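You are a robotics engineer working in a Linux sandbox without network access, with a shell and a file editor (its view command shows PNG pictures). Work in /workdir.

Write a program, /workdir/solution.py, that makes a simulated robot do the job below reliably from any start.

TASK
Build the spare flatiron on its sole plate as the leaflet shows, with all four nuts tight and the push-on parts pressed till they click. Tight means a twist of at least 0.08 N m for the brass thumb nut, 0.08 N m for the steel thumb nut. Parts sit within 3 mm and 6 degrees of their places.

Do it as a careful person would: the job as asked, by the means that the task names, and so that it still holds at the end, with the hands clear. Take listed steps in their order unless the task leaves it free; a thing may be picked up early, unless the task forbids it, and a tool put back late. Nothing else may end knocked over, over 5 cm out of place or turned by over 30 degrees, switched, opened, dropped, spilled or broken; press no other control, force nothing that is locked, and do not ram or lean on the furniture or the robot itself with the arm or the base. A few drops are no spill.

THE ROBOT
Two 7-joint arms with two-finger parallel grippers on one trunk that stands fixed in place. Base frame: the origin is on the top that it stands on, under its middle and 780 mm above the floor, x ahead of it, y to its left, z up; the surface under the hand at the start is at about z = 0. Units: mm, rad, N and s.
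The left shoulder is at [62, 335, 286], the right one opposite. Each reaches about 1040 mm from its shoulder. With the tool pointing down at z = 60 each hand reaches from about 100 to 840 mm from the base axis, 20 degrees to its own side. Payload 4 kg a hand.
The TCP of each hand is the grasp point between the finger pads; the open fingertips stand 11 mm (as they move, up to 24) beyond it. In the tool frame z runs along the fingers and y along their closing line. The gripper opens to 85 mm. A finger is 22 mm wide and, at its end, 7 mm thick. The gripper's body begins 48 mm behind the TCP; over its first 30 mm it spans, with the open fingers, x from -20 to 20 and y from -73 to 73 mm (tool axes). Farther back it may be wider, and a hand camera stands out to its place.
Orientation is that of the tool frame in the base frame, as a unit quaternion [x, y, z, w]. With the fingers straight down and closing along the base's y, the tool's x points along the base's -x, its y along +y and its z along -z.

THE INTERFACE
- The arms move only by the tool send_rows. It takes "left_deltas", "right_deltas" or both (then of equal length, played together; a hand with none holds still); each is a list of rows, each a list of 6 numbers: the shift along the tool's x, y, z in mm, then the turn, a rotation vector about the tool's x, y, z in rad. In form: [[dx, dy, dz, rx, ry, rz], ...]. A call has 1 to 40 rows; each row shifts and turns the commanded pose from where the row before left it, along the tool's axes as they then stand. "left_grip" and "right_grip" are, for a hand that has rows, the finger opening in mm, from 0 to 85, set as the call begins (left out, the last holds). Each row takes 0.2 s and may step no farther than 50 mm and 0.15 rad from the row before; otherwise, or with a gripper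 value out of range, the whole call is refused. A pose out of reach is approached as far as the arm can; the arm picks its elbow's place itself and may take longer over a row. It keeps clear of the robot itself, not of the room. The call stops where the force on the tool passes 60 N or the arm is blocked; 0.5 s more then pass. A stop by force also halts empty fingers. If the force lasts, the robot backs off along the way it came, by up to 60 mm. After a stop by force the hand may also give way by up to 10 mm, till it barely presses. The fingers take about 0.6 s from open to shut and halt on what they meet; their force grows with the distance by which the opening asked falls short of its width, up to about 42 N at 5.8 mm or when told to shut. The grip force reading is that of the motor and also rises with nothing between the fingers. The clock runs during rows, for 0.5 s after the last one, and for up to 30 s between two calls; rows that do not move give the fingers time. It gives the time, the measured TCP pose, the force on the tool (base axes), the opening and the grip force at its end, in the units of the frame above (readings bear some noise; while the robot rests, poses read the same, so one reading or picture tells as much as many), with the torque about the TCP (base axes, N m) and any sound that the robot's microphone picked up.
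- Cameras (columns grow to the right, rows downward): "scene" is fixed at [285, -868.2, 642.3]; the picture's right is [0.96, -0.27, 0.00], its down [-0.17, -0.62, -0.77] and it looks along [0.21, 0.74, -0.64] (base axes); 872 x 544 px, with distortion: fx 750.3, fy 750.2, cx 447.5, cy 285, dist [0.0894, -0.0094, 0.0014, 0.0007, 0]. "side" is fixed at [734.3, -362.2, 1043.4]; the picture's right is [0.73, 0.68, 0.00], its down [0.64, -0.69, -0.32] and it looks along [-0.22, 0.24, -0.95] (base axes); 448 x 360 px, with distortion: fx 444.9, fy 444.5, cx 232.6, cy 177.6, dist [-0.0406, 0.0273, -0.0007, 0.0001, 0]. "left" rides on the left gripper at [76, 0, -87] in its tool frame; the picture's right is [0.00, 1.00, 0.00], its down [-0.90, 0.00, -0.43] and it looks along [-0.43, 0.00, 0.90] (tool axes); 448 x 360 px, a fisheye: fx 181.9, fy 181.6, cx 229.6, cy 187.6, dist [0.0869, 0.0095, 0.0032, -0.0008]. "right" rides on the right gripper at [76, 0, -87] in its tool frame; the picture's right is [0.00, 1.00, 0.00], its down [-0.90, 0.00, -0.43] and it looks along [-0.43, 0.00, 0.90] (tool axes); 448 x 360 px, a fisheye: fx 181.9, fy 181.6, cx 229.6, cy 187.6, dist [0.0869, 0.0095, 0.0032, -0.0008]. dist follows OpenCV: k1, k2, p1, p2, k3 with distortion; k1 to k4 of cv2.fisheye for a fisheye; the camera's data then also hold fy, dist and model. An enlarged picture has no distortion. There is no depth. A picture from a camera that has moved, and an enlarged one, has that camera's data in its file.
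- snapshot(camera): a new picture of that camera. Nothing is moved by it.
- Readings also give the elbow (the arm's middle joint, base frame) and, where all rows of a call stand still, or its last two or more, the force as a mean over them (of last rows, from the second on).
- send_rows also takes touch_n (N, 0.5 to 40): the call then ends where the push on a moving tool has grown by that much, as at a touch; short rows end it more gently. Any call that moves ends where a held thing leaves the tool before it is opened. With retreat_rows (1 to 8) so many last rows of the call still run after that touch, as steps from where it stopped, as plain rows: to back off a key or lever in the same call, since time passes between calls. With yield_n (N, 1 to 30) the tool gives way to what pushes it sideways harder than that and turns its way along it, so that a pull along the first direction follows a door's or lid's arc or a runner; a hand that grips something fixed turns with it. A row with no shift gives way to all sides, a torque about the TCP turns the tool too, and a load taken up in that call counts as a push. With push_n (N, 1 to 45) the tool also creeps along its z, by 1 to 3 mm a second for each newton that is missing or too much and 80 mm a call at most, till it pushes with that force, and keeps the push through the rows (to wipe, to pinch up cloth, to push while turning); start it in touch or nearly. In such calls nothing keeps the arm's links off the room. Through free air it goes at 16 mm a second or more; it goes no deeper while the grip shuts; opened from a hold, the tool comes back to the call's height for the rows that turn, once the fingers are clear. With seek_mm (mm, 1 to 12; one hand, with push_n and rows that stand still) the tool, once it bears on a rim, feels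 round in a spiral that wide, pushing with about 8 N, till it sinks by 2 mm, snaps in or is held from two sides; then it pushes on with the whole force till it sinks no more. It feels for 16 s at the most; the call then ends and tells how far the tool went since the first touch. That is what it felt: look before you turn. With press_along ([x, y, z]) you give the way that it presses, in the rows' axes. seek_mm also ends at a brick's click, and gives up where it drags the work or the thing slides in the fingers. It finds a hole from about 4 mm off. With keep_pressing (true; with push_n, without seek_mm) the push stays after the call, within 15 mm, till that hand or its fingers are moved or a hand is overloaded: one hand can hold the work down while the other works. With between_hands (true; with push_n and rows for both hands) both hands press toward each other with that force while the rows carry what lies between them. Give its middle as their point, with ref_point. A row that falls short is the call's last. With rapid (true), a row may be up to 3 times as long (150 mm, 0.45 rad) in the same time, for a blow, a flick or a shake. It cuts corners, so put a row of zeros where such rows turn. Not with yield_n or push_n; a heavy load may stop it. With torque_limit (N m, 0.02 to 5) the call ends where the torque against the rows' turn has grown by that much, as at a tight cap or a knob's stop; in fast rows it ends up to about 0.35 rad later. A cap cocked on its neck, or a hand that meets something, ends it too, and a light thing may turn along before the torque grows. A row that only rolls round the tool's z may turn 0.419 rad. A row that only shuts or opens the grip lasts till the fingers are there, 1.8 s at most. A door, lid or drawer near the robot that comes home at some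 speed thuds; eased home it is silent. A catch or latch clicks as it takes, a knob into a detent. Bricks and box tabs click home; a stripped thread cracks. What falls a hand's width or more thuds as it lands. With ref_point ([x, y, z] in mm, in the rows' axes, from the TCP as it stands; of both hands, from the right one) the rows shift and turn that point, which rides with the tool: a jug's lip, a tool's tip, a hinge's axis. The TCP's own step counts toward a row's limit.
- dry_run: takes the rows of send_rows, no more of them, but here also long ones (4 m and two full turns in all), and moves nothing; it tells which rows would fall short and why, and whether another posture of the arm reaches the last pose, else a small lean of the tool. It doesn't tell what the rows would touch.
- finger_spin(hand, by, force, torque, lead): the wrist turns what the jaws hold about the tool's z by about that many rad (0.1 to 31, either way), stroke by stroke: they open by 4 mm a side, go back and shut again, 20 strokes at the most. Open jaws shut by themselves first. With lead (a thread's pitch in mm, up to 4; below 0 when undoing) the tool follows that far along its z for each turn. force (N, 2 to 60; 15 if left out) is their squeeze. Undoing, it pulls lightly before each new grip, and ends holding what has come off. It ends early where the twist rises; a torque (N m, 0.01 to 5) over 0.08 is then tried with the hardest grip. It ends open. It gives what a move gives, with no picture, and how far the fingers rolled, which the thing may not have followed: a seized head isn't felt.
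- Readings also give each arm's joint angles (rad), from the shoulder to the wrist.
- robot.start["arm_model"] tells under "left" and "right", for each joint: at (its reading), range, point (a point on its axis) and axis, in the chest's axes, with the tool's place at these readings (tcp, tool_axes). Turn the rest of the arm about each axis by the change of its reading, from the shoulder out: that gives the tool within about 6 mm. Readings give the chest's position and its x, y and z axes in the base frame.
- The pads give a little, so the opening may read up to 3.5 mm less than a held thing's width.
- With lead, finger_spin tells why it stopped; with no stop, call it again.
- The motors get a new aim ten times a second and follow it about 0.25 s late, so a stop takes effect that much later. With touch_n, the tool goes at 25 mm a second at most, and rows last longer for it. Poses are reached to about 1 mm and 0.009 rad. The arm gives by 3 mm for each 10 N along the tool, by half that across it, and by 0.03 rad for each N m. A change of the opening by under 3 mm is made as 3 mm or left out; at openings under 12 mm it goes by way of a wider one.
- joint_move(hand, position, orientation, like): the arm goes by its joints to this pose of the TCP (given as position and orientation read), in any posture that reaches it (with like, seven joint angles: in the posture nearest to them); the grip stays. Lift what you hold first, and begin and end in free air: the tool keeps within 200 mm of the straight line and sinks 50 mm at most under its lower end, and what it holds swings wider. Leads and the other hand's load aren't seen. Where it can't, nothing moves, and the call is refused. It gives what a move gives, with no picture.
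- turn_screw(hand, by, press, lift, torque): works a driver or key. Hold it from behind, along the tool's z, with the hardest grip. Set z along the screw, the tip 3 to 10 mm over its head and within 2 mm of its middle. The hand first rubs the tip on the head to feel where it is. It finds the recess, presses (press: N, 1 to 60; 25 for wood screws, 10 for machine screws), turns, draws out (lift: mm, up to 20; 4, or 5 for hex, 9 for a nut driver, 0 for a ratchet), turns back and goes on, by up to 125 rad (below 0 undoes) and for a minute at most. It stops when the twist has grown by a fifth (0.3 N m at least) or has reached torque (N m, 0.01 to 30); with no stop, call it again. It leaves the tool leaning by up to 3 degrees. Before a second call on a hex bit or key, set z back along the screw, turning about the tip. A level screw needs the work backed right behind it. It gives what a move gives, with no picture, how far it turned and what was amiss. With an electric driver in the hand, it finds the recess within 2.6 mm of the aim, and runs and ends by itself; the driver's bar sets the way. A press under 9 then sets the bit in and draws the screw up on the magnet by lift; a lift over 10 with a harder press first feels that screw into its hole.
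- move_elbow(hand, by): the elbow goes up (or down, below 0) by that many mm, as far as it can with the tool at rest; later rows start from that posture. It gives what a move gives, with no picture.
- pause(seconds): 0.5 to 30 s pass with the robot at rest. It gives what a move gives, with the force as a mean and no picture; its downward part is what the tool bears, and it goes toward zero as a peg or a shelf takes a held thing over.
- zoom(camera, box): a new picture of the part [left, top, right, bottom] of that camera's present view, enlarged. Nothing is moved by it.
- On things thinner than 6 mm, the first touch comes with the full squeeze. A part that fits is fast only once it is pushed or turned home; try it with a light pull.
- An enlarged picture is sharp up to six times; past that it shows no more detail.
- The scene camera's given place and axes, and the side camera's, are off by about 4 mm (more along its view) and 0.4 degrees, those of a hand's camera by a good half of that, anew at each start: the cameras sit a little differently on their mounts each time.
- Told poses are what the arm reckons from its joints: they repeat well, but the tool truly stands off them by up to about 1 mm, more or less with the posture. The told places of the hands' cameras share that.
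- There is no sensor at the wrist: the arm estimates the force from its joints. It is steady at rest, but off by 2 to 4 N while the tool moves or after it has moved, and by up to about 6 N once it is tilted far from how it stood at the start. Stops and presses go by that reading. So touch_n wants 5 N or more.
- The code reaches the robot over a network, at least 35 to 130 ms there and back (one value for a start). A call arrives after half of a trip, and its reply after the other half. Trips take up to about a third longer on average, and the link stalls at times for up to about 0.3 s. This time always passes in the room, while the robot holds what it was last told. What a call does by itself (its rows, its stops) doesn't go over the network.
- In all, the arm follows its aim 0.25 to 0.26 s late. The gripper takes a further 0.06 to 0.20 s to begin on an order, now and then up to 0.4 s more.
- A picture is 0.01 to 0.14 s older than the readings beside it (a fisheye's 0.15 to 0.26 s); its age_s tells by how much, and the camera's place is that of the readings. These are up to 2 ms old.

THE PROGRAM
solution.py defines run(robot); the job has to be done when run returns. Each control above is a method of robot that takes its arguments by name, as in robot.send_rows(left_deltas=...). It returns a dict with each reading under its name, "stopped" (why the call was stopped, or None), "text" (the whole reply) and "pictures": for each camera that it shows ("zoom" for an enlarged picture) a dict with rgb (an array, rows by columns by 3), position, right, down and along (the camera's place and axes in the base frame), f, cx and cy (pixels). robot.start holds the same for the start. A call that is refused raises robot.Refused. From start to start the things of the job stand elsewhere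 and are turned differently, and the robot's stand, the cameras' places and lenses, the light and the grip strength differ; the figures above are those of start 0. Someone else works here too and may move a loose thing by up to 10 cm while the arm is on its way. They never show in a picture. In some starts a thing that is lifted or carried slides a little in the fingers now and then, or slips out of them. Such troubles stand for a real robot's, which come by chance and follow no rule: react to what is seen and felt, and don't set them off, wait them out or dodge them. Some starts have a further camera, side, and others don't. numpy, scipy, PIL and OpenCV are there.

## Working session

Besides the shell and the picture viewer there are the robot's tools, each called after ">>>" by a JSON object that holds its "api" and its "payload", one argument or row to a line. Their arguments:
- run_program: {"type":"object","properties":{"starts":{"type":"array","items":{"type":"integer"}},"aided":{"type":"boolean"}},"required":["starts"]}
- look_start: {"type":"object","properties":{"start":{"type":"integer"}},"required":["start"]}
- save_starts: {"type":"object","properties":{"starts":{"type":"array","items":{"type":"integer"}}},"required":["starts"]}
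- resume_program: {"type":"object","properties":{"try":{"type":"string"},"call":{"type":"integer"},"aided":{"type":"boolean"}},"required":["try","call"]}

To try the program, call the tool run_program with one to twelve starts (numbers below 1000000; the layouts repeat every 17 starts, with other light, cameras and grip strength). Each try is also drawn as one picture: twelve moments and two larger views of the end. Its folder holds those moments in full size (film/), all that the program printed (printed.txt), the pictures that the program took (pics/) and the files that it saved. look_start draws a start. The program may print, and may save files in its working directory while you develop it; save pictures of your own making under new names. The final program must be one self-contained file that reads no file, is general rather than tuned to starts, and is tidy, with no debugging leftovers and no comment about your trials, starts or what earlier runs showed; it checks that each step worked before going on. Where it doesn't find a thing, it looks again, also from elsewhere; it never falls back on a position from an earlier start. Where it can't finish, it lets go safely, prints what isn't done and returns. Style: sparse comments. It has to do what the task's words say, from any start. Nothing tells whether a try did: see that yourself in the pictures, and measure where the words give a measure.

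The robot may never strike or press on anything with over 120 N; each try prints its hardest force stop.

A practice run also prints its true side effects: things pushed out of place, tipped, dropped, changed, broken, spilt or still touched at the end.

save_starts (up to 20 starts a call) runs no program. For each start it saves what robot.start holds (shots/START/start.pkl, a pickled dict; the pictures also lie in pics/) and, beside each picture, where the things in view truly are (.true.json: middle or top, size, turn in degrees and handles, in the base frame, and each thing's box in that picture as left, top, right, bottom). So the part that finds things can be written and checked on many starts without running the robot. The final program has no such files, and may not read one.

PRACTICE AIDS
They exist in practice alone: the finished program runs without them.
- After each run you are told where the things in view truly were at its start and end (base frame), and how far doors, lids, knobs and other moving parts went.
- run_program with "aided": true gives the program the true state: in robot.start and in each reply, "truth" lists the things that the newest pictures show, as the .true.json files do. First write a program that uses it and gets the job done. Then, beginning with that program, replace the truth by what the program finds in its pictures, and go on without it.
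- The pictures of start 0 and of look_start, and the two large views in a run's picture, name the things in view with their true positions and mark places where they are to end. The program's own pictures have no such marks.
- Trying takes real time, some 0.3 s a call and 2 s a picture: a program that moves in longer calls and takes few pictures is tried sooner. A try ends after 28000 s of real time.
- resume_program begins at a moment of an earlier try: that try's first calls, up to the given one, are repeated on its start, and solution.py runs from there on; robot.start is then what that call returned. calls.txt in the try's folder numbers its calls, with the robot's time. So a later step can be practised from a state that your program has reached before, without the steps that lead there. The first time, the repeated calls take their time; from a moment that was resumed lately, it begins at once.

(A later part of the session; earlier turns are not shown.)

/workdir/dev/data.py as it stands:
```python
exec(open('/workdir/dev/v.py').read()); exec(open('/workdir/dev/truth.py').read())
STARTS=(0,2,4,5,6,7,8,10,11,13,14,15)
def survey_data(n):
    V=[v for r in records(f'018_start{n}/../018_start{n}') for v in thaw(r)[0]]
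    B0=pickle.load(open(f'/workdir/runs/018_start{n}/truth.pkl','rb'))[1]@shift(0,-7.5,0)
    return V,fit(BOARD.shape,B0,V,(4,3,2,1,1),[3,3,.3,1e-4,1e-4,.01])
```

```bash
cd /workdir && cat src/h_job.py src/z_run.py
```

```text
class Builder(Scout):
    def __init__(self, rig):
        super().__init__(rig)
        self.built, self.clicks, self.adrift, self.threaded, self.tried = {}, 0, 0, False, []

    def seat_of(self, step):
        return (self.built[step.host] if step.host else self.sole).pose @ step.seat

    @property
    def clicked(self):
        return self.rig.clicks > self.clicks

    def observe(self, arm, kind, T):
        if kind.large:
            spots = [((x, 0, kind.size[2] * (0.5 if kind is HANDLE else 1)), 46 if kind is HANDLE else 40) for x in (48, -52)]
        else:
            spots = [(kind.middle, kind.radius + 9)]
        return [view for point, radius in spots for view in self.look(arm, carry(T, point), radius)]

    def views_from(self, arm, body, hover, opening):
        """Pictures of the body from beside the hover pose and from it."""
        balls = gripper_balls(5 * round(opening / 5), 25)
        aside = self.vantage(arm, hover, [(-55, 0, -10), (0, 50, -10), (0, -50, -10), (0, 0, -60)], balls)
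        self.take_over(arm)
        views = []
        for k, T in enumerate([*aside[:1], hover]):
            if k:
                self.go(arm, T, still=3)
            else:
                self.travel(arm, T, grip=opening, still=3)
            views += self.observe(arm, body.kind, body.pose)
        return views

    # Planning

    def plan_seat(self, step, body):
        kind = body.kind
        straight = kind.turns or kind.fit == 'screw' or body.tilt < 0.7

        def wanted(hold, way):
            return hold is kind.holds[0] and (angle(way, -Z) < 0.01 if straight else 0.6 < angle(way, -Z) < 1.6)

        def goals(grasp):
            spins = [0, np.pi][:kind.turns] or HEADINGS
            return np.array([self.seat_of(step) @ pose(turn(Z, a)) @ grasp.spin for a in spins]), 0

        grasps = [g for g in self.world.grasps(body, wanted, 9) if g.sink < 0.05 - GAP]
        return self.world.choose(grasps, goals, self.active, step.rise + 12)

    def spots(self, body):
        """Free places on the board, well within reach."""
        world = self.world
        hx, hy = BOARD_HALF - 45 - 0.4 * body.kind.radius
        places = carry(world.board.pose, [(x, y, 0) for x in np.arange(-hx, hx, 20) for y in np.arange(-hy, hy, 20)])
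        free = np.min([b.shape.distance(carry(inv(b.pose), places + [0, 0, 4])) for b in world.bodies if b is not body], 0)
        away = np.linalg.norm(places - self.sole.pose[:3, 3], axis=1)
        chosen = []
        for k in np.argsort(away / 12 - np.minimum(free - body.kind.radius, 45)):
            if len(chosen) < 4 and all(np.linalg.norm(places[k] - c) > 70 for c in chosen):
                chosen.append(places[k])
        return chosen

    def spare_goals(self, body, R):
        """For a grasp, the free places at which it can put the part down turned to R, and their bonus."""
        kind, world = body.kind, self.world
        places = np.array([resting(kind, turn(Z, a) @ R, p) for p in self.spots(body) for a in HEADINGS[::2]])
        free = world.clearance(places, kind.balls, bodies=[b for b in world.bodies if b is not body], cap=20)
        bonus = np.where(free > 12, -0.2 * (np.arange(len(places)) // 12), -99)
        if abs(R[2, 2]) < 0.5:
            ways = unit(-places[:, :3, 2] - Z)
            lines = unit(np.cross(ways, Z))
            hands = np.array([pose(np.c_[np.cross(y, z), y, z], T[:3, 3]) for y, z, T in zip(lines, ways, places)])
            bonus += 5 * np.max([world.postures(arm, hands @ pose(turn(Z, a)))[1]
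                                 for arm in self.rig.arms for a in (0, np.pi)], 0) - 5

        def goals(grasp):
            here, width = places @ grasp.spin, grasp.hold.width
            ends = [(x, y * width / 2, tip(width)) for x in (PAD_HALF, -PAD_HALF) for y in (1, -1)]
            drop = max(0, world.floors[1] + GAP - carry(here[0] @ grasp.inner, ends)[:, 2].min())
            return np.array([lifted(T, drop) for T in here]), bonus - 0.1 * drop - 99 * (drop > 4)

        return goals

    def plan_move(self, body, R):
        """A grasp and a free place to put the part down, turned to R."""
        def wanted(hold, way):
            if body.kind.turns == 0:
                return abs(angle(way, -Z) - angle(R[2], Z)) < 1.0 and (hold.line is None or abs(R[2, 2]) < 0.5)
            return abs(hold.line @ R[2]) < 0.1 and angle(R @ way, -Z) < 1.0

        grasps = self.world.grasps(body, wanted, 0.5 * (R[2, 2] > 0.9))
        return self.world.choose(grasps, self.spare_goals(body, R), self.active, 30)

    def plan(self, step, body):
        """The next grasp, and whether it takes the part to its seat; if not, nearer to upright or to a handier place."""
        grasp = self.plan_seat(step, body)
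        if grasp:
            return grasp, True
        now = at_rest(body.kind, body.pose[:3, :3])[2, 2]
        for R in sorted(rests(body.kind), key=lambda R: -R[2, 2]):
            grasp = self.plan_move(body, R) if R[2, 2] > now - 0.1 else None
            if grasp:
                return grasp, False
        raise Trouble('there is no way to grasp it')

    # Picking and putting down

    def hover(self, grasp):
        depth = (carry(inv(grasp.inner), grasp.body.shape.corners)[:, 2]).min()
        return backed(grasp.pose, np.clip(tip(grasp.hold.width) - depth + 14, 30, 65))

    def measure(self, grasp):
        """Brings the hand over the part and fits its pose anew."""
        body, screens = grasp.body, self.screens(grasp.body)
        views = self.views_from(grasp.arm, body, self.hover(grasp), grasp.opening)
        found = Body(body.kind, refined(body, views, screens, self.world.floors, 6))
        score = credit(found, views, screens)
        say('measure', body.kind.name, found.middle - body.middle, np.degrees(rotvec(found.pose[:3, :3] @ body.pose[:3, :3].T)), score, np.degrees(found.tilt))  #dev
        show('pick ' + body.kind.name, views, [(body, found.pose)])  #dev
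        if score < 0.3:
            raise Trouble('the part is not where it was')
        body.pose = found.pose

    def pick(self, grasp):
        arm, body, hold = grasp.arm, grasp.body, grasp.hold
        self.go(arm, self.hover(grasp), backed(grasp.pose, 25), grip=grasp.opening)
        for force in (8, 12):
            arm.move(grasp.pose, step=5, touch_n=force)
            if apart(arm.pose, grasp.pose)[0] < 2:
                arm.grip(0)
                break
        say('grip', arm.width, arm.reading('finger_force'), arm.reading('contact_force'), (inv(grasp.pose) @ arm.pose)[:3, 3])  #dev
        if abs(arm.width - hold.width) > 3.5:
            arm.grip(grasp.opening)
            arm.move(self.hover(grasp), step=15)
            raise Trouble('the fingers did not close on the part')
        held = inv(arm.pose) @ body.pose
        line = held[:3, :3] @ hold.line if hold.line is not None else unit(Y - held[:3, 2] * held[1, 2])
        R = swing(line * np.sign(line[1]), Y) @ held[:3, :3]
        grasp.inner = inv(pose(R, carry(held, hold.middle) * [1, 0, 1] - R @ hold.middle))
        self.held = grasp

    def check_hold(self):
        """Fits the part's pose in the hand; tells whether it still sits as it was taken."""
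        grasp = self.held
        arm, body, was, pivot = grasp.arm, grasp.body, inv(grasp.inner), grasp.hold.middle
        views = self.observe(arm, body.kind, arm.pose @ was)
        for view in views:
            view.camera, view.screens = arm.mount, [(view.screens[0][0], np.eye(4), 0.6)]
        fits = [fit(body.shape, was, views, reaches + (2, 1.5, 1, 0.7, 0.5, 0.5), spread, pivot=pivot)
                for reaches, spread in (((), [0.6, 0.3, 0.4, 0.006, 0.02, 0.006]), ((7, 5, 4, 3), [2, 0.3, 2, 0.006, 0.15, 0.006]))]
        scores = [support(body.shape, T, views) for T in fits]
        slid = scores[1] > scores[0] + 0.12
        T = fits[int(slid)]
        for F, s in zip(fits, scores): say('  held', carry(F, pivot) - carry(was, pivot), np.degrees(rotvec(F[:3, :3] @ was[:3, :3].T)), s, arm.width)  #dev
        show('held ' + body.kind.name, views, [(body, T)])  #dev
        if max(scores) > 0.3:
            grasp.inner = inv(T)
        distance, twist = apart(T @ shift(*pivot), was @ shift(*pivot))
        return max(scores) > 0.3 and distance < 2 and twist < 0.09

    def let_go(self):
        grasp, self.held = self.held, None
        grasp.body.pose = grasp.arm.pose @ inv(grasp.inner)
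        grasp.arm.move(grip=grasp.opening, still=2)
        self.go(grasp.arm, self.hover(grasp), step=15)

    def put_down(self):
        grasp = self.held
        arm, body = grasp.arm, grasp.body
        self.travel(arm, lifted(grasp.goal, 20) @ grasp.inner, still=3)
        self.check_hold()
        target = lifted(grasp.goal, -4) @ grasp.inner
        self.go(arm, lifted(target, 18), step=10)
        for force in (6, 9):
            arm.move(target, step=3, touch_n=force)
            if arm.pose[2, 3] < target[2, 3] + 7:
                break
        say('put down', (arm.pose @ inv(grasp.inner) - grasp.goal)[:3, 3], arm.reading('contact_force'))  #dev
        self.let_go()
        place = np.r_[body.middle[:2], self.world.floor(body.middle)]
        body.pose, body.sure = resting(body.kind, at_rest(body.kind, body.pose[:3, :3]), place), False

    def set_aside(self):
        """Puts the held part down at a free place, upright if that can be done."""
        grasp, options = self.held, [(-20, self.held.body.pose)]
        for R in rests(grasp.body.kind):
            merit, goal = self.world.best_goal(grasp.arm, grasp, self.spare_goals(grasp.body, R), 30)
            options.append((merit + 5 * R[2, 2], goal))
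        grasp.goal = max(options, key=lambda o: o[0])[1]
        self.put_down()

    def recover(self, body):
        """Gets the hand empty and clear, and looks afresh round where the part was last."""
        arm, point = self.active or self.rig.arms[0], body and body.middle
        arm.move(grip=None if self.held else arm.width + 8, still=5)
        if self.held and not self.holding():
            point = carry(arm.pose @ inv(self.held.inner), body.kind.middle)
            point[2], self.held = self.world.floors[1] + 15, None
        arm.move(lifted(arm.aim, 15 if self.held else 40), step=10, touch_n=20)
        if self.held:
            self.set_aside()
            point = body.middle
        if body:
            body.sure = False
            if body in self.world.bodies and np.linalg.norm(body.middle - point) > 30:
                self.world.bodies.remove(body)
            self.look_round(point, 125)

    # Seating

    def aim_at_pins(self, step, spin):
        """Looks at the pins from both sides and fits the pose of the part that bears them."""
        grasp = self.held
        arm, body = grasp.arm, grasp.body
        host = self.built[step.host] if step.host else self.sole
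        hover = lifted(self.seat_of(step) @ spin, step.rise + 12) @ grasp.inner
        out = 28 + (body.kind.size[1] if body.kind.large else grasp.hold.width) * 0.65
        offsets = [(0, out, 0), (0, -out, 0), (-out, 0, 0), (0, out, -30), (0, -out, -30), (0, 0, -50)]
        places = self.vantage(arm, hover, offsets, gripper_balls(grasp.opening, grasp.hold.width), [body])[:2]
        views = []
        for k, T in enumerate(sorted(places, key=lambda T: apart(T, arm.aim)[0])):
            if k:
                self.go(arm, T, step=24, still=3)
            else:
                self.travel(arm, T, still=3)
            pins = carry(host.pose, step.pins - [0, 0, 4])
            if np.linalg.norm(pins[0] - pins[-1]) < 40:
                pins = [pins.mean(0)]
            for view in [view for pin in pins for view in self.look(arm, pin, 16 if len(step.pins) == len(pins) else 26)]:
                view.screens.append((body.shape, view.tool @ inv(grasp.inner), 1.0))
                views.append(view)
        screens, pivot = self.screens(host, body), step.pins.mean(0)
        spread = [1.5, 1.5, 0.7, 1e-4, 1e-4, 0.01 if len(step.pins) > 1 else 1e-4]
        fits = [fit(host.shape, host.pose, views, wide + (2.5, 2, 1.5, 1, 0.7, 0.5, 0.4), spread, screens=screens, pivot=pivot)
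                for wide in ((), (8, 6, 4, 3))]
        score, T = max(((support(host.shape, T, views, screens) - 0.1 * k, T) for k, T in enumerate(fits)), key=lambda f: f[0])
        say('pins', carry(T, pivot) - carry(host.pose, pivot), np.degrees(rotvec(T[:3, :3] @ host.pose[:3, :3].T)), score, len(views))  #dev
        show('pins ' + body.kind.name, views, [(host, T)], screens)  #dev
        if score < 0.3:
            self.adrift += 1
            raise Trouble('its pins are not where they were')
        self.displace(self.fixed, T @ inv(host.pose))

    def seat(self, step):
        """Lowers the held part over its pins and lets go once it is on them."""
        grasp = self.held
        arm, kind = grasp.arm, step.kind
        spin = pose((inv(self.seat_of(step)) @ grasp.goal)[:3, :3])
        for last in (False, True):
            self.aim_at_pins(step, spin)
            home = self.seat_of(step) @ spin
            self.go(arm, lifted(home, step.rise + 8) @ grasp.inner, step=24, still=3)
            if not self.check_hold():
                raise Trouble('the part slid in the fingers')
            self.go(arm, lifted(home, step.rise + 3) @ grasp.inner, step=4)
            deep = 2.0 if kind.fit == 'loose' else step.rise - 2.5
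            for force in (6, 10):
                arm.move(lifted(home, -4) @ grasp.inner, step=4, touch_n=force)
                height = (arm.pose @ inv(grasp.inner) - home)[2, 3]
                say('touch', (arm.pose @ inv(grasp.inner) - home)[:3, 3], arm.reading('contact_force'))  #dev
                if height < deep:
                    break
            if kind.fit == 'push' and height < step.rise + 1 and not self.clicked:
                arm.press((8, 16, 24))
                height = (arm.pose @ inv(grasp.inner) - home)[2, 3]
            if not self.holding():
                raise Trouble('the part left the fingers')
            if self.clicked or height < deep or last and height < step.rise - (0.5 if kind.fit == 'push' else 3):
                return self.let_go()
            self.go(arm, lifted(home, step.rise + 12) @ grasp.inner, step=6)
        raise Trouble('it does not go over its pins')

    def is_on(self, step, body, highest):
        """Whether the part is on its pins, the right way round, and at most so far above its seat."""
        T = inv(self.seat_of(step)) @ body.pose
        yaw = wrap(body.kind.turns * heading(T[:3, 0])) / max(body.kind.turns, 1)
        return np.hypot(*T[:2, 3]) < 2.8 and -3 < T[2, 3] < highest and max(angle(T[:3, 2], Z), abs(yaw)) < 0.1

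    def over(self, body, width, lift):
        """The handiest arm and downward pose with the fingertips so far over the part's top, or as near as is free."""
        top = carry(body.pose, (0, 0, 64 if body.kind is HANDLE else body.kind.size[2])) + (tip(width) + lift) * Z
        raises = np.repeat([0, 15, 30, 45, 60] if lift else [0], len(HEADINGS))
        poses = np.array([pose(downward(a), top + h * Z) for a, h in zip(np.resize(HEADINGS, len(raises)), raises)])
        free = self.world.clearance(poses, gripper_balls(width, width), [] if lift else [body], 8) / 2 - raises / 20
        options = []
        for arm in self.rig.arms:
            merit = 2 * self.world.postures(arm, poses)[1] + free - [0.4 * apart(arm.aim, T)[1] for T in poses]
            options.append((merit.max() + (arm is self.active), arm, poses[merit.argmax()]))
        return max(options, key=lambda o: o[0])[1:]

    def inspect(self, step, body, arm, hover, opening):
        """Fits the pose of a part that should be on its pins; gives its height over its seat."""
        views, screens = self.views_from(arm, body, hover, opening), self.screens(body)
        seat = self.seat_of(step)
        if body.kind.turns != 1:
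            spin = heading((inv(seat) @ body.pose)[:3, 0])
            seat = seat @ pose(turn(Z, np.pi * round(spin / np.pi) if body.kind.turns else spin))
        lean = 1e-3 if body.kind.fit == 'screw' else 0.02
        fits = [fit(body.shape, T, views, (3, 2.5, 2, 1.5, 1, 0.7, 0.5, 0.5), [1.5, 1.5, 3, lean, lean, 0.02], screens=screens)
                for T in (seat, lifted(seat, 2.5), lifted(seat, 5), pose(seat[:3, :3], body.pose[:3, 3]))]
        score, body.pose = max(((support(body.shape, T, views, screens), T) for T in fits), key=lambda f: f[0])
        say('inspect', (body.pose - seat)[:3, 3], np.degrees(rotvec(body.pose[:3, :3] @ seat[:3, :3].T)), score)  #dev
        show('inspect ' + body.kind.name, views, [(body, body.pose)], screens)  #dev
        seen = score > 0.3 and self.is_on(step, body, step.rise)
        if not seen and not self.clicked:
            raise Trouble('it is not on its pins')
        body.pose = pose(seat[:3, :3], (body.pose if seen else seat)[:3, 3])
        return (body.pose - seat)[2, 3]

    def press_home(self, body):
        """Presses on the part's top with the shut fingertips."""
        arm, T = self.over(body, 0, 0)
        self.take_over(arm)
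        self.travel(arm, lifted(T, 45), grip=0, still=3)
        self.go(arm, lifted(T, 8), step=10, still=2)
        arm.move(lifted(T, -8), step=3, touch_n=6)
        say('top', (arm.pose - T)[:3, 3])  #dev
        if not self.clicked:
            arm.press((12, 22, 32, 40, 47, 53))
        self.go(arm, lifted(T, 25), step=10)

    def fasten(self, step, body):
        """Checks that a part that is not a nut sits down, pressing it till it clicks where it has to."""
        for presses in range(3):
            height = self.inspect(step, body, *self.over(body, 50, 20), 50)
            if step.kind.fit == 'loose' or self.clicked or presses == 2:
                break
            self.press_home(body)
        if height > 2.5 and not self.clicked:
            raise Trouble('it stands too high')

    # Tightening

    def plan_strokes(self, body, hub, balls):
        """The arm, the first heading and the length of the longest strokes that meet nothing."""
        yaws = np.arange(63) * 2 * np.pi / 63
        poses = np.array([pose(downward(-a), hub) for a in yaws])
        free = np.min([self.world.clearance(p, balls, [body]) for p in (poses, poses + shift(0, 0, 12) - np.eye(4))], 0) > 2
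        options = []
        for arm in self.rig.arms:
            q, room = (v[:, 0] for v in arm.solve(poses, [0.0])[:2])
            good = np.tile(free & (room > 0.45), 2)
            for k in range(len(yaws)):
                n = min(np.argmin(np.r_[good[k:], False]) - 1, 28)
                merit = n + 12 * (arm is self.rig.arms[0]) - abs(q[(k + n // 2) % len(yaws), 6])
                if n > 5:
                    options.append((merit, arm, -yaws[k], n * yaws[1]))
        if not options:
            raise Trouble('there is no room to turn the nut')
        return max(options, key=lambda o: o[0])[1:]

    def tighten(self, step, body):
        """Runs the nut down. It is tight once it stays at its seat while the gripping fingers slip round it."""
        width, seat = step.kind.holds[0].width, self.seat_of(step)
        opening, level = width + 8, seat[2, 3] + 2 + tip(width)
        arm, yaw, stroke = self.plan_strokes(body, np.r_[body.pose[:2, 3], level], gripper_balls(opening, width))
        say('strokes', arm.side, np.degrees(yaw), stroke)  #dev
        hover = pose(downward(yaw), np.r_[body.pose[:2, 3], level + step.kind.size[2] + 14])
        height = self.inspect(step, body, arm, hover, opening)
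        for _ in range(5):
            start, last = pose(downward(yaw), np.r_[body.pose[:2, 3], level]), height < 2
            self.go(arm, start, step=6)
            due, gone = 2 * np.pi * (1.6 if last else height / THREAD - 0.3), 0.0
            while gone < due:
                turned = arm.roll(start, stroke, 0.3, width - 3)
                arm.roll(start @ pose(turn(Z, turned)), -turned, 0.3, opening)
                self.mind_elbow(arm)
                gone += max(turned, 0.3)
                nut_truth(self, arm, body, last)  #dev
            if last:
                arm.roll(start, min(stroke, 0.9), 0.06, 0)
                arm.move(grip=opening, still=4)
            self.go(arm, lifted(arm.aim, hover[2, 3] - level), step=15)
            before, height = height, self.inspect(step, body, arm, hover, opening)
            self.threaded = height < 4
            say('nut', before, height, gone / 2 / np.pi)  #dev
            if last and before - height < THREAD * gone / (2 * np.pi) - 0.9:
                return
        raise Trouble('it does not come tight')

    # The job

    def advance(self, step, body):
        """Takes the part one move nearer to its seat; tells whether it is on its pins."""
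        if self.is_on(step, body, 2.5 if step.kind.fit == 'loose' else step.rise - 1):
            return True
        for again in (False, True):
            grasp, direct = self.plan(step, body)
            self.tried = [(grasp.arm, grasp.pose)]
            distance, twist = apart(grasp.arm.aim, self.hover(grasp))
            if not again or distance > 25 or twist > 0.4:
                self.measure(grasp)
        say('plan', direct, grasp.arm.side, 'w', grasp.hold.width, 'tool', grasp.pose[:3, 2], 'sink', grasp.sink, 'goal', (grasp.goal @ grasp.inner)[:3, [0, 2]].T.ravel())  #dev
        self.pick(grasp)
        if direct:
            self.seat(step)
        else:
            self.put_down()
        return direct

    def build(self, name):
        step, body, trouble = LEAFLET[name], None, None
        self.clicks, self.adrift, self.threaded, self.world.shunned = self.rig.clicks, 0, False, []
        for _ in range(14):
            fast = self.clicked or self.threaded
            try:
                if trouble:
                    self.recover(None if fast else body)
                    trouble = None
                if self.adrift > 1:
                    self.adrift = 0
                    self.survey()
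                if not fast:
                    body = None
                    body = self.find(step.kind)
                if fast or self.advance(step, body):
                    (self.tighten if step.kind.fit == 'screw' else self.fasten)(step, body)
                    self.built[name] = body
                    self.fixed.append(body)
                    return
            except Trouble as error:
                trouble, self.world.shunned, self.tried = str(error), self.world.shunned + self.tried, []
                say('TROUBLE', name, trouble[:150])  #dev
        raise Hopeless(trouble or 'it cannot be brought upright')

    def withdraw(self):
        """Puts down whatever is held and takes both hands clear."""
        if self.holding():
            try:
                self.set_aside()
            except Trouble:
                self.active.move(lifted(self.active.aim, -200), step=5, touch_n=8)
                self.active.grip(self.active.width + 15)
        self.held = None
        for arm in sorted(self.rig.arms, key=lambda arm: arm is not self.active):
            try:
                self.park(arm)
            except Trouble:
                arm.move(lifted(arm.aim, 100), step=10, touch_n=20)


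def run(robot):
    rig, builder, reason = Rig(robot), None, None
    try:
        builder = Builder(rig)
        builder.prepare()
        for name in LEAFLET:
            checkpoint(name, builder)  #dev
            builder.build(name)
    except (Hopeless, Trouble, robot.Refused) as error:
        reason = error
    if builder:
        checkpoint('end', builder)  #dev
        builder.withdraw()
    left = [name for name in LEAFLET if not builder or name not in builder.built]
    print(f'Not done: {", ".join(left)} ({reason}).' if left else 'The iron is built.')
```

```bash
cd /workdir && cat dev/hooks.py dev/build.py dev/ed.py; cat dev/t_survey.py; ls dev runs data
```

```text
import pickle, time, json, glob, io, base64, traceback
np.set_printoptions(suppress=True, linewidth=220, precision=2)
DEV = dict(calls=0, t=0.0, t0=time.time(), views=0, log=open('log.txt', 'a'), truth={})
def say(*a):
    print(f"[{DEV['calls']} {DEV['t']:.0f}s]", *[np.round(x, 2) if isinstance(x, (np.ndarray, float, np.floating)) else x for x in a], file=DEV['log'], flush=True)
def trace(name, args, reply):
    DEV['calls'] += 1
    DEV['t'] = reply.get('time_s', DEV['t'])
    if reply.get('truth'): DEV['seen'] = [t for t in DEV.get('seen', []) if all(t['name'] != u['name'] or 'nut' in t['name'] and np.linalg.norm(np.subtract(t['centre'], u['centre'])) > 8 for u in reply['truth'])] + reply['truth']
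    for t in reply.get('truth') or []: DEV['truth'].setdefault(t['name'], []).append((DEV['calls'], t['centre'], t['yaw'], t['tilt']))
    short = {k: (f'{len(v)} rows' if 'deltas' in k else v) for k, v in args.items()}
    known = ('left_', 'right_', 'chest', 'time_s', 'text', 'pictures', 'truth', 'stopped')
    extra = {k: v for k, v in reply.items() if not k.startswith(known) and 'joints allow' not in k and 'of its own' not in k}
    side = args.get('hand') or args.get('camera') or ('left' if 'left_deltas' in args else 'right')
    with open('trace.txt', 'a') as f:
        print(DEV['calls'], f"{DEV['t']:.1f} real {time.time() - DEV['t0']:.0f} cpu {time.process_time():.0f}", name, short, '->', reply.get('stopped'),
              *[reply.get(f'{side}_{k}') for k in ('position', 'contact_force', 'width', 'joint angles', 'elbow')], extra, file=f)
    if name in ('finger_spin',) or 'push_n' in args or reply.get('stopped') and 'as much as was' not in reply['stopped'] or 'sound' in reply['text'] or any(w in reply['text'] for w in ('click', 'leant', 'out of reach', 'heard', 'thud')):
        say('   reply', name, short, '|', (reply.get('stopped') or '')[:90], '|', ' ; '.join(l for l in reply['text'].split('\n') if not l.startswith(known) and 'joints allow' not in l))
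class Keep(pickle.Pickler):
    def persistent_id(self, o):
        return self.table.get(id(o))
def dev_table(robot):
    g, t = globals(), {'robot': robot}
    for n, o in list(g.items()):
        if isinstance(o, type) and o.__module__ == Kind.__module__: t[n] = o
        if isinstance(o, Kind):
            t[n] = o; t[n + '.shape'] = o.shape
            for i, h in enumerate(o.holds): t[f'{n}.{i}'] = h
    return t
def dump(o, robot=None):
    b = io.BytesIO(); p = Keep(b); p.table = {id(v): k for k, v in dev_table(robot).items() if v is not None}; p.dump(o)
    return b.getvalue()
def load(f, robot=None):
    t = dev_table(robot); u = pickle.Unpickler(f); u.persistent_load = lambda k: t[k]
    return u.load()
def show(tag, views, bodies, screens=()):
    names = {id(o): n for n, o in globals().items() if isinstance(o, Kind)}
    shapes = {id(o.shape): n for n, o in globals().items() if isinstance(o, Kind)}
    def scr(L): return [(shapes.get(id(s), 'fingers'), T, m) for s, T, m in L]
    rec = dict(tag=tag, call=DEV['calls'], bodies=[(names[id(b.kind)], T) for b, T in bodies if id(b.kind) in names], screens=scr(screens), views=[
        dict(png=cv2.imencode('.png', v.rgb)[1], f=v.f, fy=v.fy, cx=v.cx, cy=v.cy, dist=v.dist, model='fisheye' if v.fisheye else '', camera=v.camera, tool=getattr(v, 'tool', None), subject=getattr(v, 'subject', None), gains=getattr(v, 'gains', None),
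             width=getattr(v, 'width', 85), side=getattr(v, 'side', ''), screens=scr(v.screens)) for v in views])
    with open('views.pkl', 'ab') as f: pickle.dump(rec, f)
    say(f"   views #{DEV['views']} {tag}"); DEV['views'] += 1
def checkpoint(tag, builder):
    now, builder.rig.now = builder.rig.now, {k: v for k, v in builder.rig.now.items() if k != 'pictures'}
    open(f"state_{DEV['calls']:04d}_{tag.replace(' ', '_')}.pkl", 'wb').write(dump(builder, builder.rig.robot))
    builder.rig.now = now
    say('=====', tag, f"real {time.time() - DEV['t0']:.0f} cpu {time.process_time():.0f}")
def resumed(robot):
    if not globals().get('STATE'): return None
    b = load(io.BytesIO(base64.b64decode(STATE)), robot); DEV['calls'] = STATE_CALL
    b.rig.now = {**b.rig.now, **robot.start}
    for arm in b.rig.arms: arm.follow()
    return b
def report(tag, found, leads, views, screens):
    line = ''
    for b in found:
        ts = [t for t in DEV.get('seen', []) if true_kind(t) is b.kind]
        t = min(ts, key=lambda t: np.linalg.norm(t['centre'] - b.middle)) if ts else None
        d = np.linalg.norm(t['centre'] - b.middle) if t else 0
        line += f" {b.kind.name.replace(' ', '_')}:{b.score * 100:.0f}/t{np.degrees(b.tilt):.0f}" + (f"!FAR{d:.0f}" if d > 3 else f"!T{t['tilt']}" if t and min(abs(np.degrees(b.tilt) - t['tilt']), abs(180 - np.degrees(b.tilt) - t['tilt'])) > 8 else '')
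    say(tag, len(views), line, '| leads', *[f"{b.kind.name.split()[0]}:{b.score * 100:.0f}" for b in leads if len(views) < 3 or b.kind not in [f.kind for f in found]])
    search.options = []
    show(tag, views, [(b, b.pose) for b in found], screens)
def nut_truth(B, arm, body, last):
    if last and DEV.get('seen'):
        arm.look(body.middle, 20)
        t = min(DEV['seen'], key=lambda t: np.linalg.norm(t['centre'] - body.middle))
        say('  nut truth', t['centre'][2], t['yaw'])
"""build.py MAIN [state file]: solution.py = src + dev hooks + dev/MAIN.py ;  build.py final"""
import sys,glob,base64,re,os
src=''.join(open(f).read() for f in sorted(glob.glob('/workdir/src/[a-y]_*.py')))
if sys.argv[1]=='final':
    out=''.join(l for l in (src+open('/workdir/src/z_run.py').read()).splitlines(True) if not l.rstrip().endswith('#dev'))
else:
    out=src+'\n\n'+open('/workdir/dev/hooks.py').read()+open('/workdir/dev/truth.py').read()
    out+=open('/workdir/src/z_run.py' if sys.argv[1]=='dev' else f'/workdir/dev/{sys.argv[1]}.py').read()
    if len(sys.argv)>2:
        out+=f"\nSTATE={base64.b64encode(open(sys.argv[2],'rb').read())!r}\nSTATE_CALL={int(sys.argv[3] if len(sys.argv)>3 else os.path.basename(sys.argv[2]).split('_')[1])}\n"
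compile(out,'solution.py','exec'); open('/workdir/solution.py','w').write(out); print(len(out.splitlines()),'lines')
def sub(p,a,b,count=1):
    p='/workdir/src/'+p; s=open(p).read(); assert a in s,(p,a); open(p,'w').write(s.replace(a,b,count))
def between(p,a,b,new):
    p='/workdir/src/'+p; s=open(p).read(); i=s.index(a); j=s.index(b,i) if b else len(s); open(p,'w').write(s[:i]+new+s[j:])
"""t_survey.py 018:0 020:2 ...: whole-survey search against the truth"""
exec(open('/workdir/dev/data.py').read())
ALL=[s.kind for s in LEAFLET.values()]
for a in sys.argv[1:]:
    run,n=a.split(':'); n=int(n)
    if run=='018': V,B=survey_data(n)
    else: r=records(f'{run}_start{n}')[0]; V=thaw(r)[0]; B=[T for k,T,m in r['screens'] if k=='JIG'][0]
    g=balance(V,B)
    for v in V: v.gains=g
    t=time.time(); search.options=[]; tr=shot_truth(n%17) if not glob.glob(f'/workdir/shots/{n}') else shot_truth(n)
    W=World([],B); W.bodies=[Body(JIG,B),Body(SOLE,B@SOLE_PLACE)]; F,leads=search(V,W,list(dict.fromkeys(ALL)),np.array([[-440,-225],[440,180]])); line=f' leads {len(leads)}'
    for k in dict.fromkeys(ALL):
        tk=[x for x in tr if true_kind(x) is k]; tc=np.array([x['centre'] for x in tk]).reshape(-1,3)
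        mine=[b for b in F if b.kind is k]; line+=' '+k.name.split()[-1][:4]
        for b in mine:
            d=np.linalg.norm(tc-b.middle,axis=1) if len(tc) else None
            line+=f' {b.score*100:.0f}'
            if d is not None:
                x=tk[d.argmin()]; tilt=np.degrees(b.tilt)
                line+=f'!FAR{d.min():.0f}' if d.min()>4 else f'!T{tilt:.0f}/{x["tilt"]}' if min(abs(tilt-x['tilt']),abs(180-tilt-x['tilt']))>9 else '!REV' if k.turns==1 and abs(wrap(heading(b.pose[:3,0])-rad(x['yaw'])))>.3 else ''
        if len(mine)<ALL.count(k): line+=' !MISSING'+str([f'{b.score*100:.0f}' for b in leads if b.kind is k and(not len(tc) or np.linalg.norm(tc-b.middle,axis=1).min()<5)])
        r=[b.score for b in search.options if b.kind is k and all(np.linalg.norm(b.middle-m.middle)>k.radius for m in mine)]
        line+=f'({max(r+[0])*100:.0f})'
    print(a,f'{time.time()-t:.0f}s',line,flush=True)
    pickle.dump([(k,b.pose) for b in F for k,o in globals().items() if o is b.kind and k.isupper()],open(f'/tmp/found{n}.pkl','wb'))
data:
020_start0.feat.pkl
020_start0.pkl
020_start10.feat.pkl
020_start10.pkl
020_start14.feat.pkl
020_start14.pkl
020_start2.feat.pkl
020_start2.pkl
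020_start4.feat.pkl
020_start4.pkl
020_start5.feat.pkl
020_start5.pkl
all.pkl
all2.pkl

dev:
base.py
build.py
cal0.pkl
crop.py
crops.py
data.py
e1.py
e2.py
e3.py
e4.py
e5.py
ed.py
feat.py
gen.py
hooks.py
lab.py
lab2.py
lib.py
m_board.py
m_cover.py
m_deck.py
m_finger.py
m_handle.py
m_handle2.py
m_plate.py
m_rests.py
m_small.py
m_small2.py
m_sole.py
m_sole2.py
match.py
mv.py
ortho.py
para.py
sheet.py
show.py
sole.pkl
t_board.py
t_find.py
t_plan.py
t_survey.py
truth.py
v.py
x1.py
x2.py
x3.py
x4.py
x5.py
x6.py

runs:
001_start0
003_start16
004_start0
005_start0
006_start1
006_start10
006_start13
007_start0
007_start10
008_start0
009_start0
010_start0
011_start0
012_start0
013_start0
014_start0
015_start0
015_start1
016_start0
017_start0
018_start0
018_start10
018_start11
018_start13
018_start14
018_start15
018_start2
018_start4
018_start5
018_start6
018_start7
018_start8
019_start0
020_start0
020_start10
020_start14
020_start2
020_start4
020_start5
021_start10
021_start14
```

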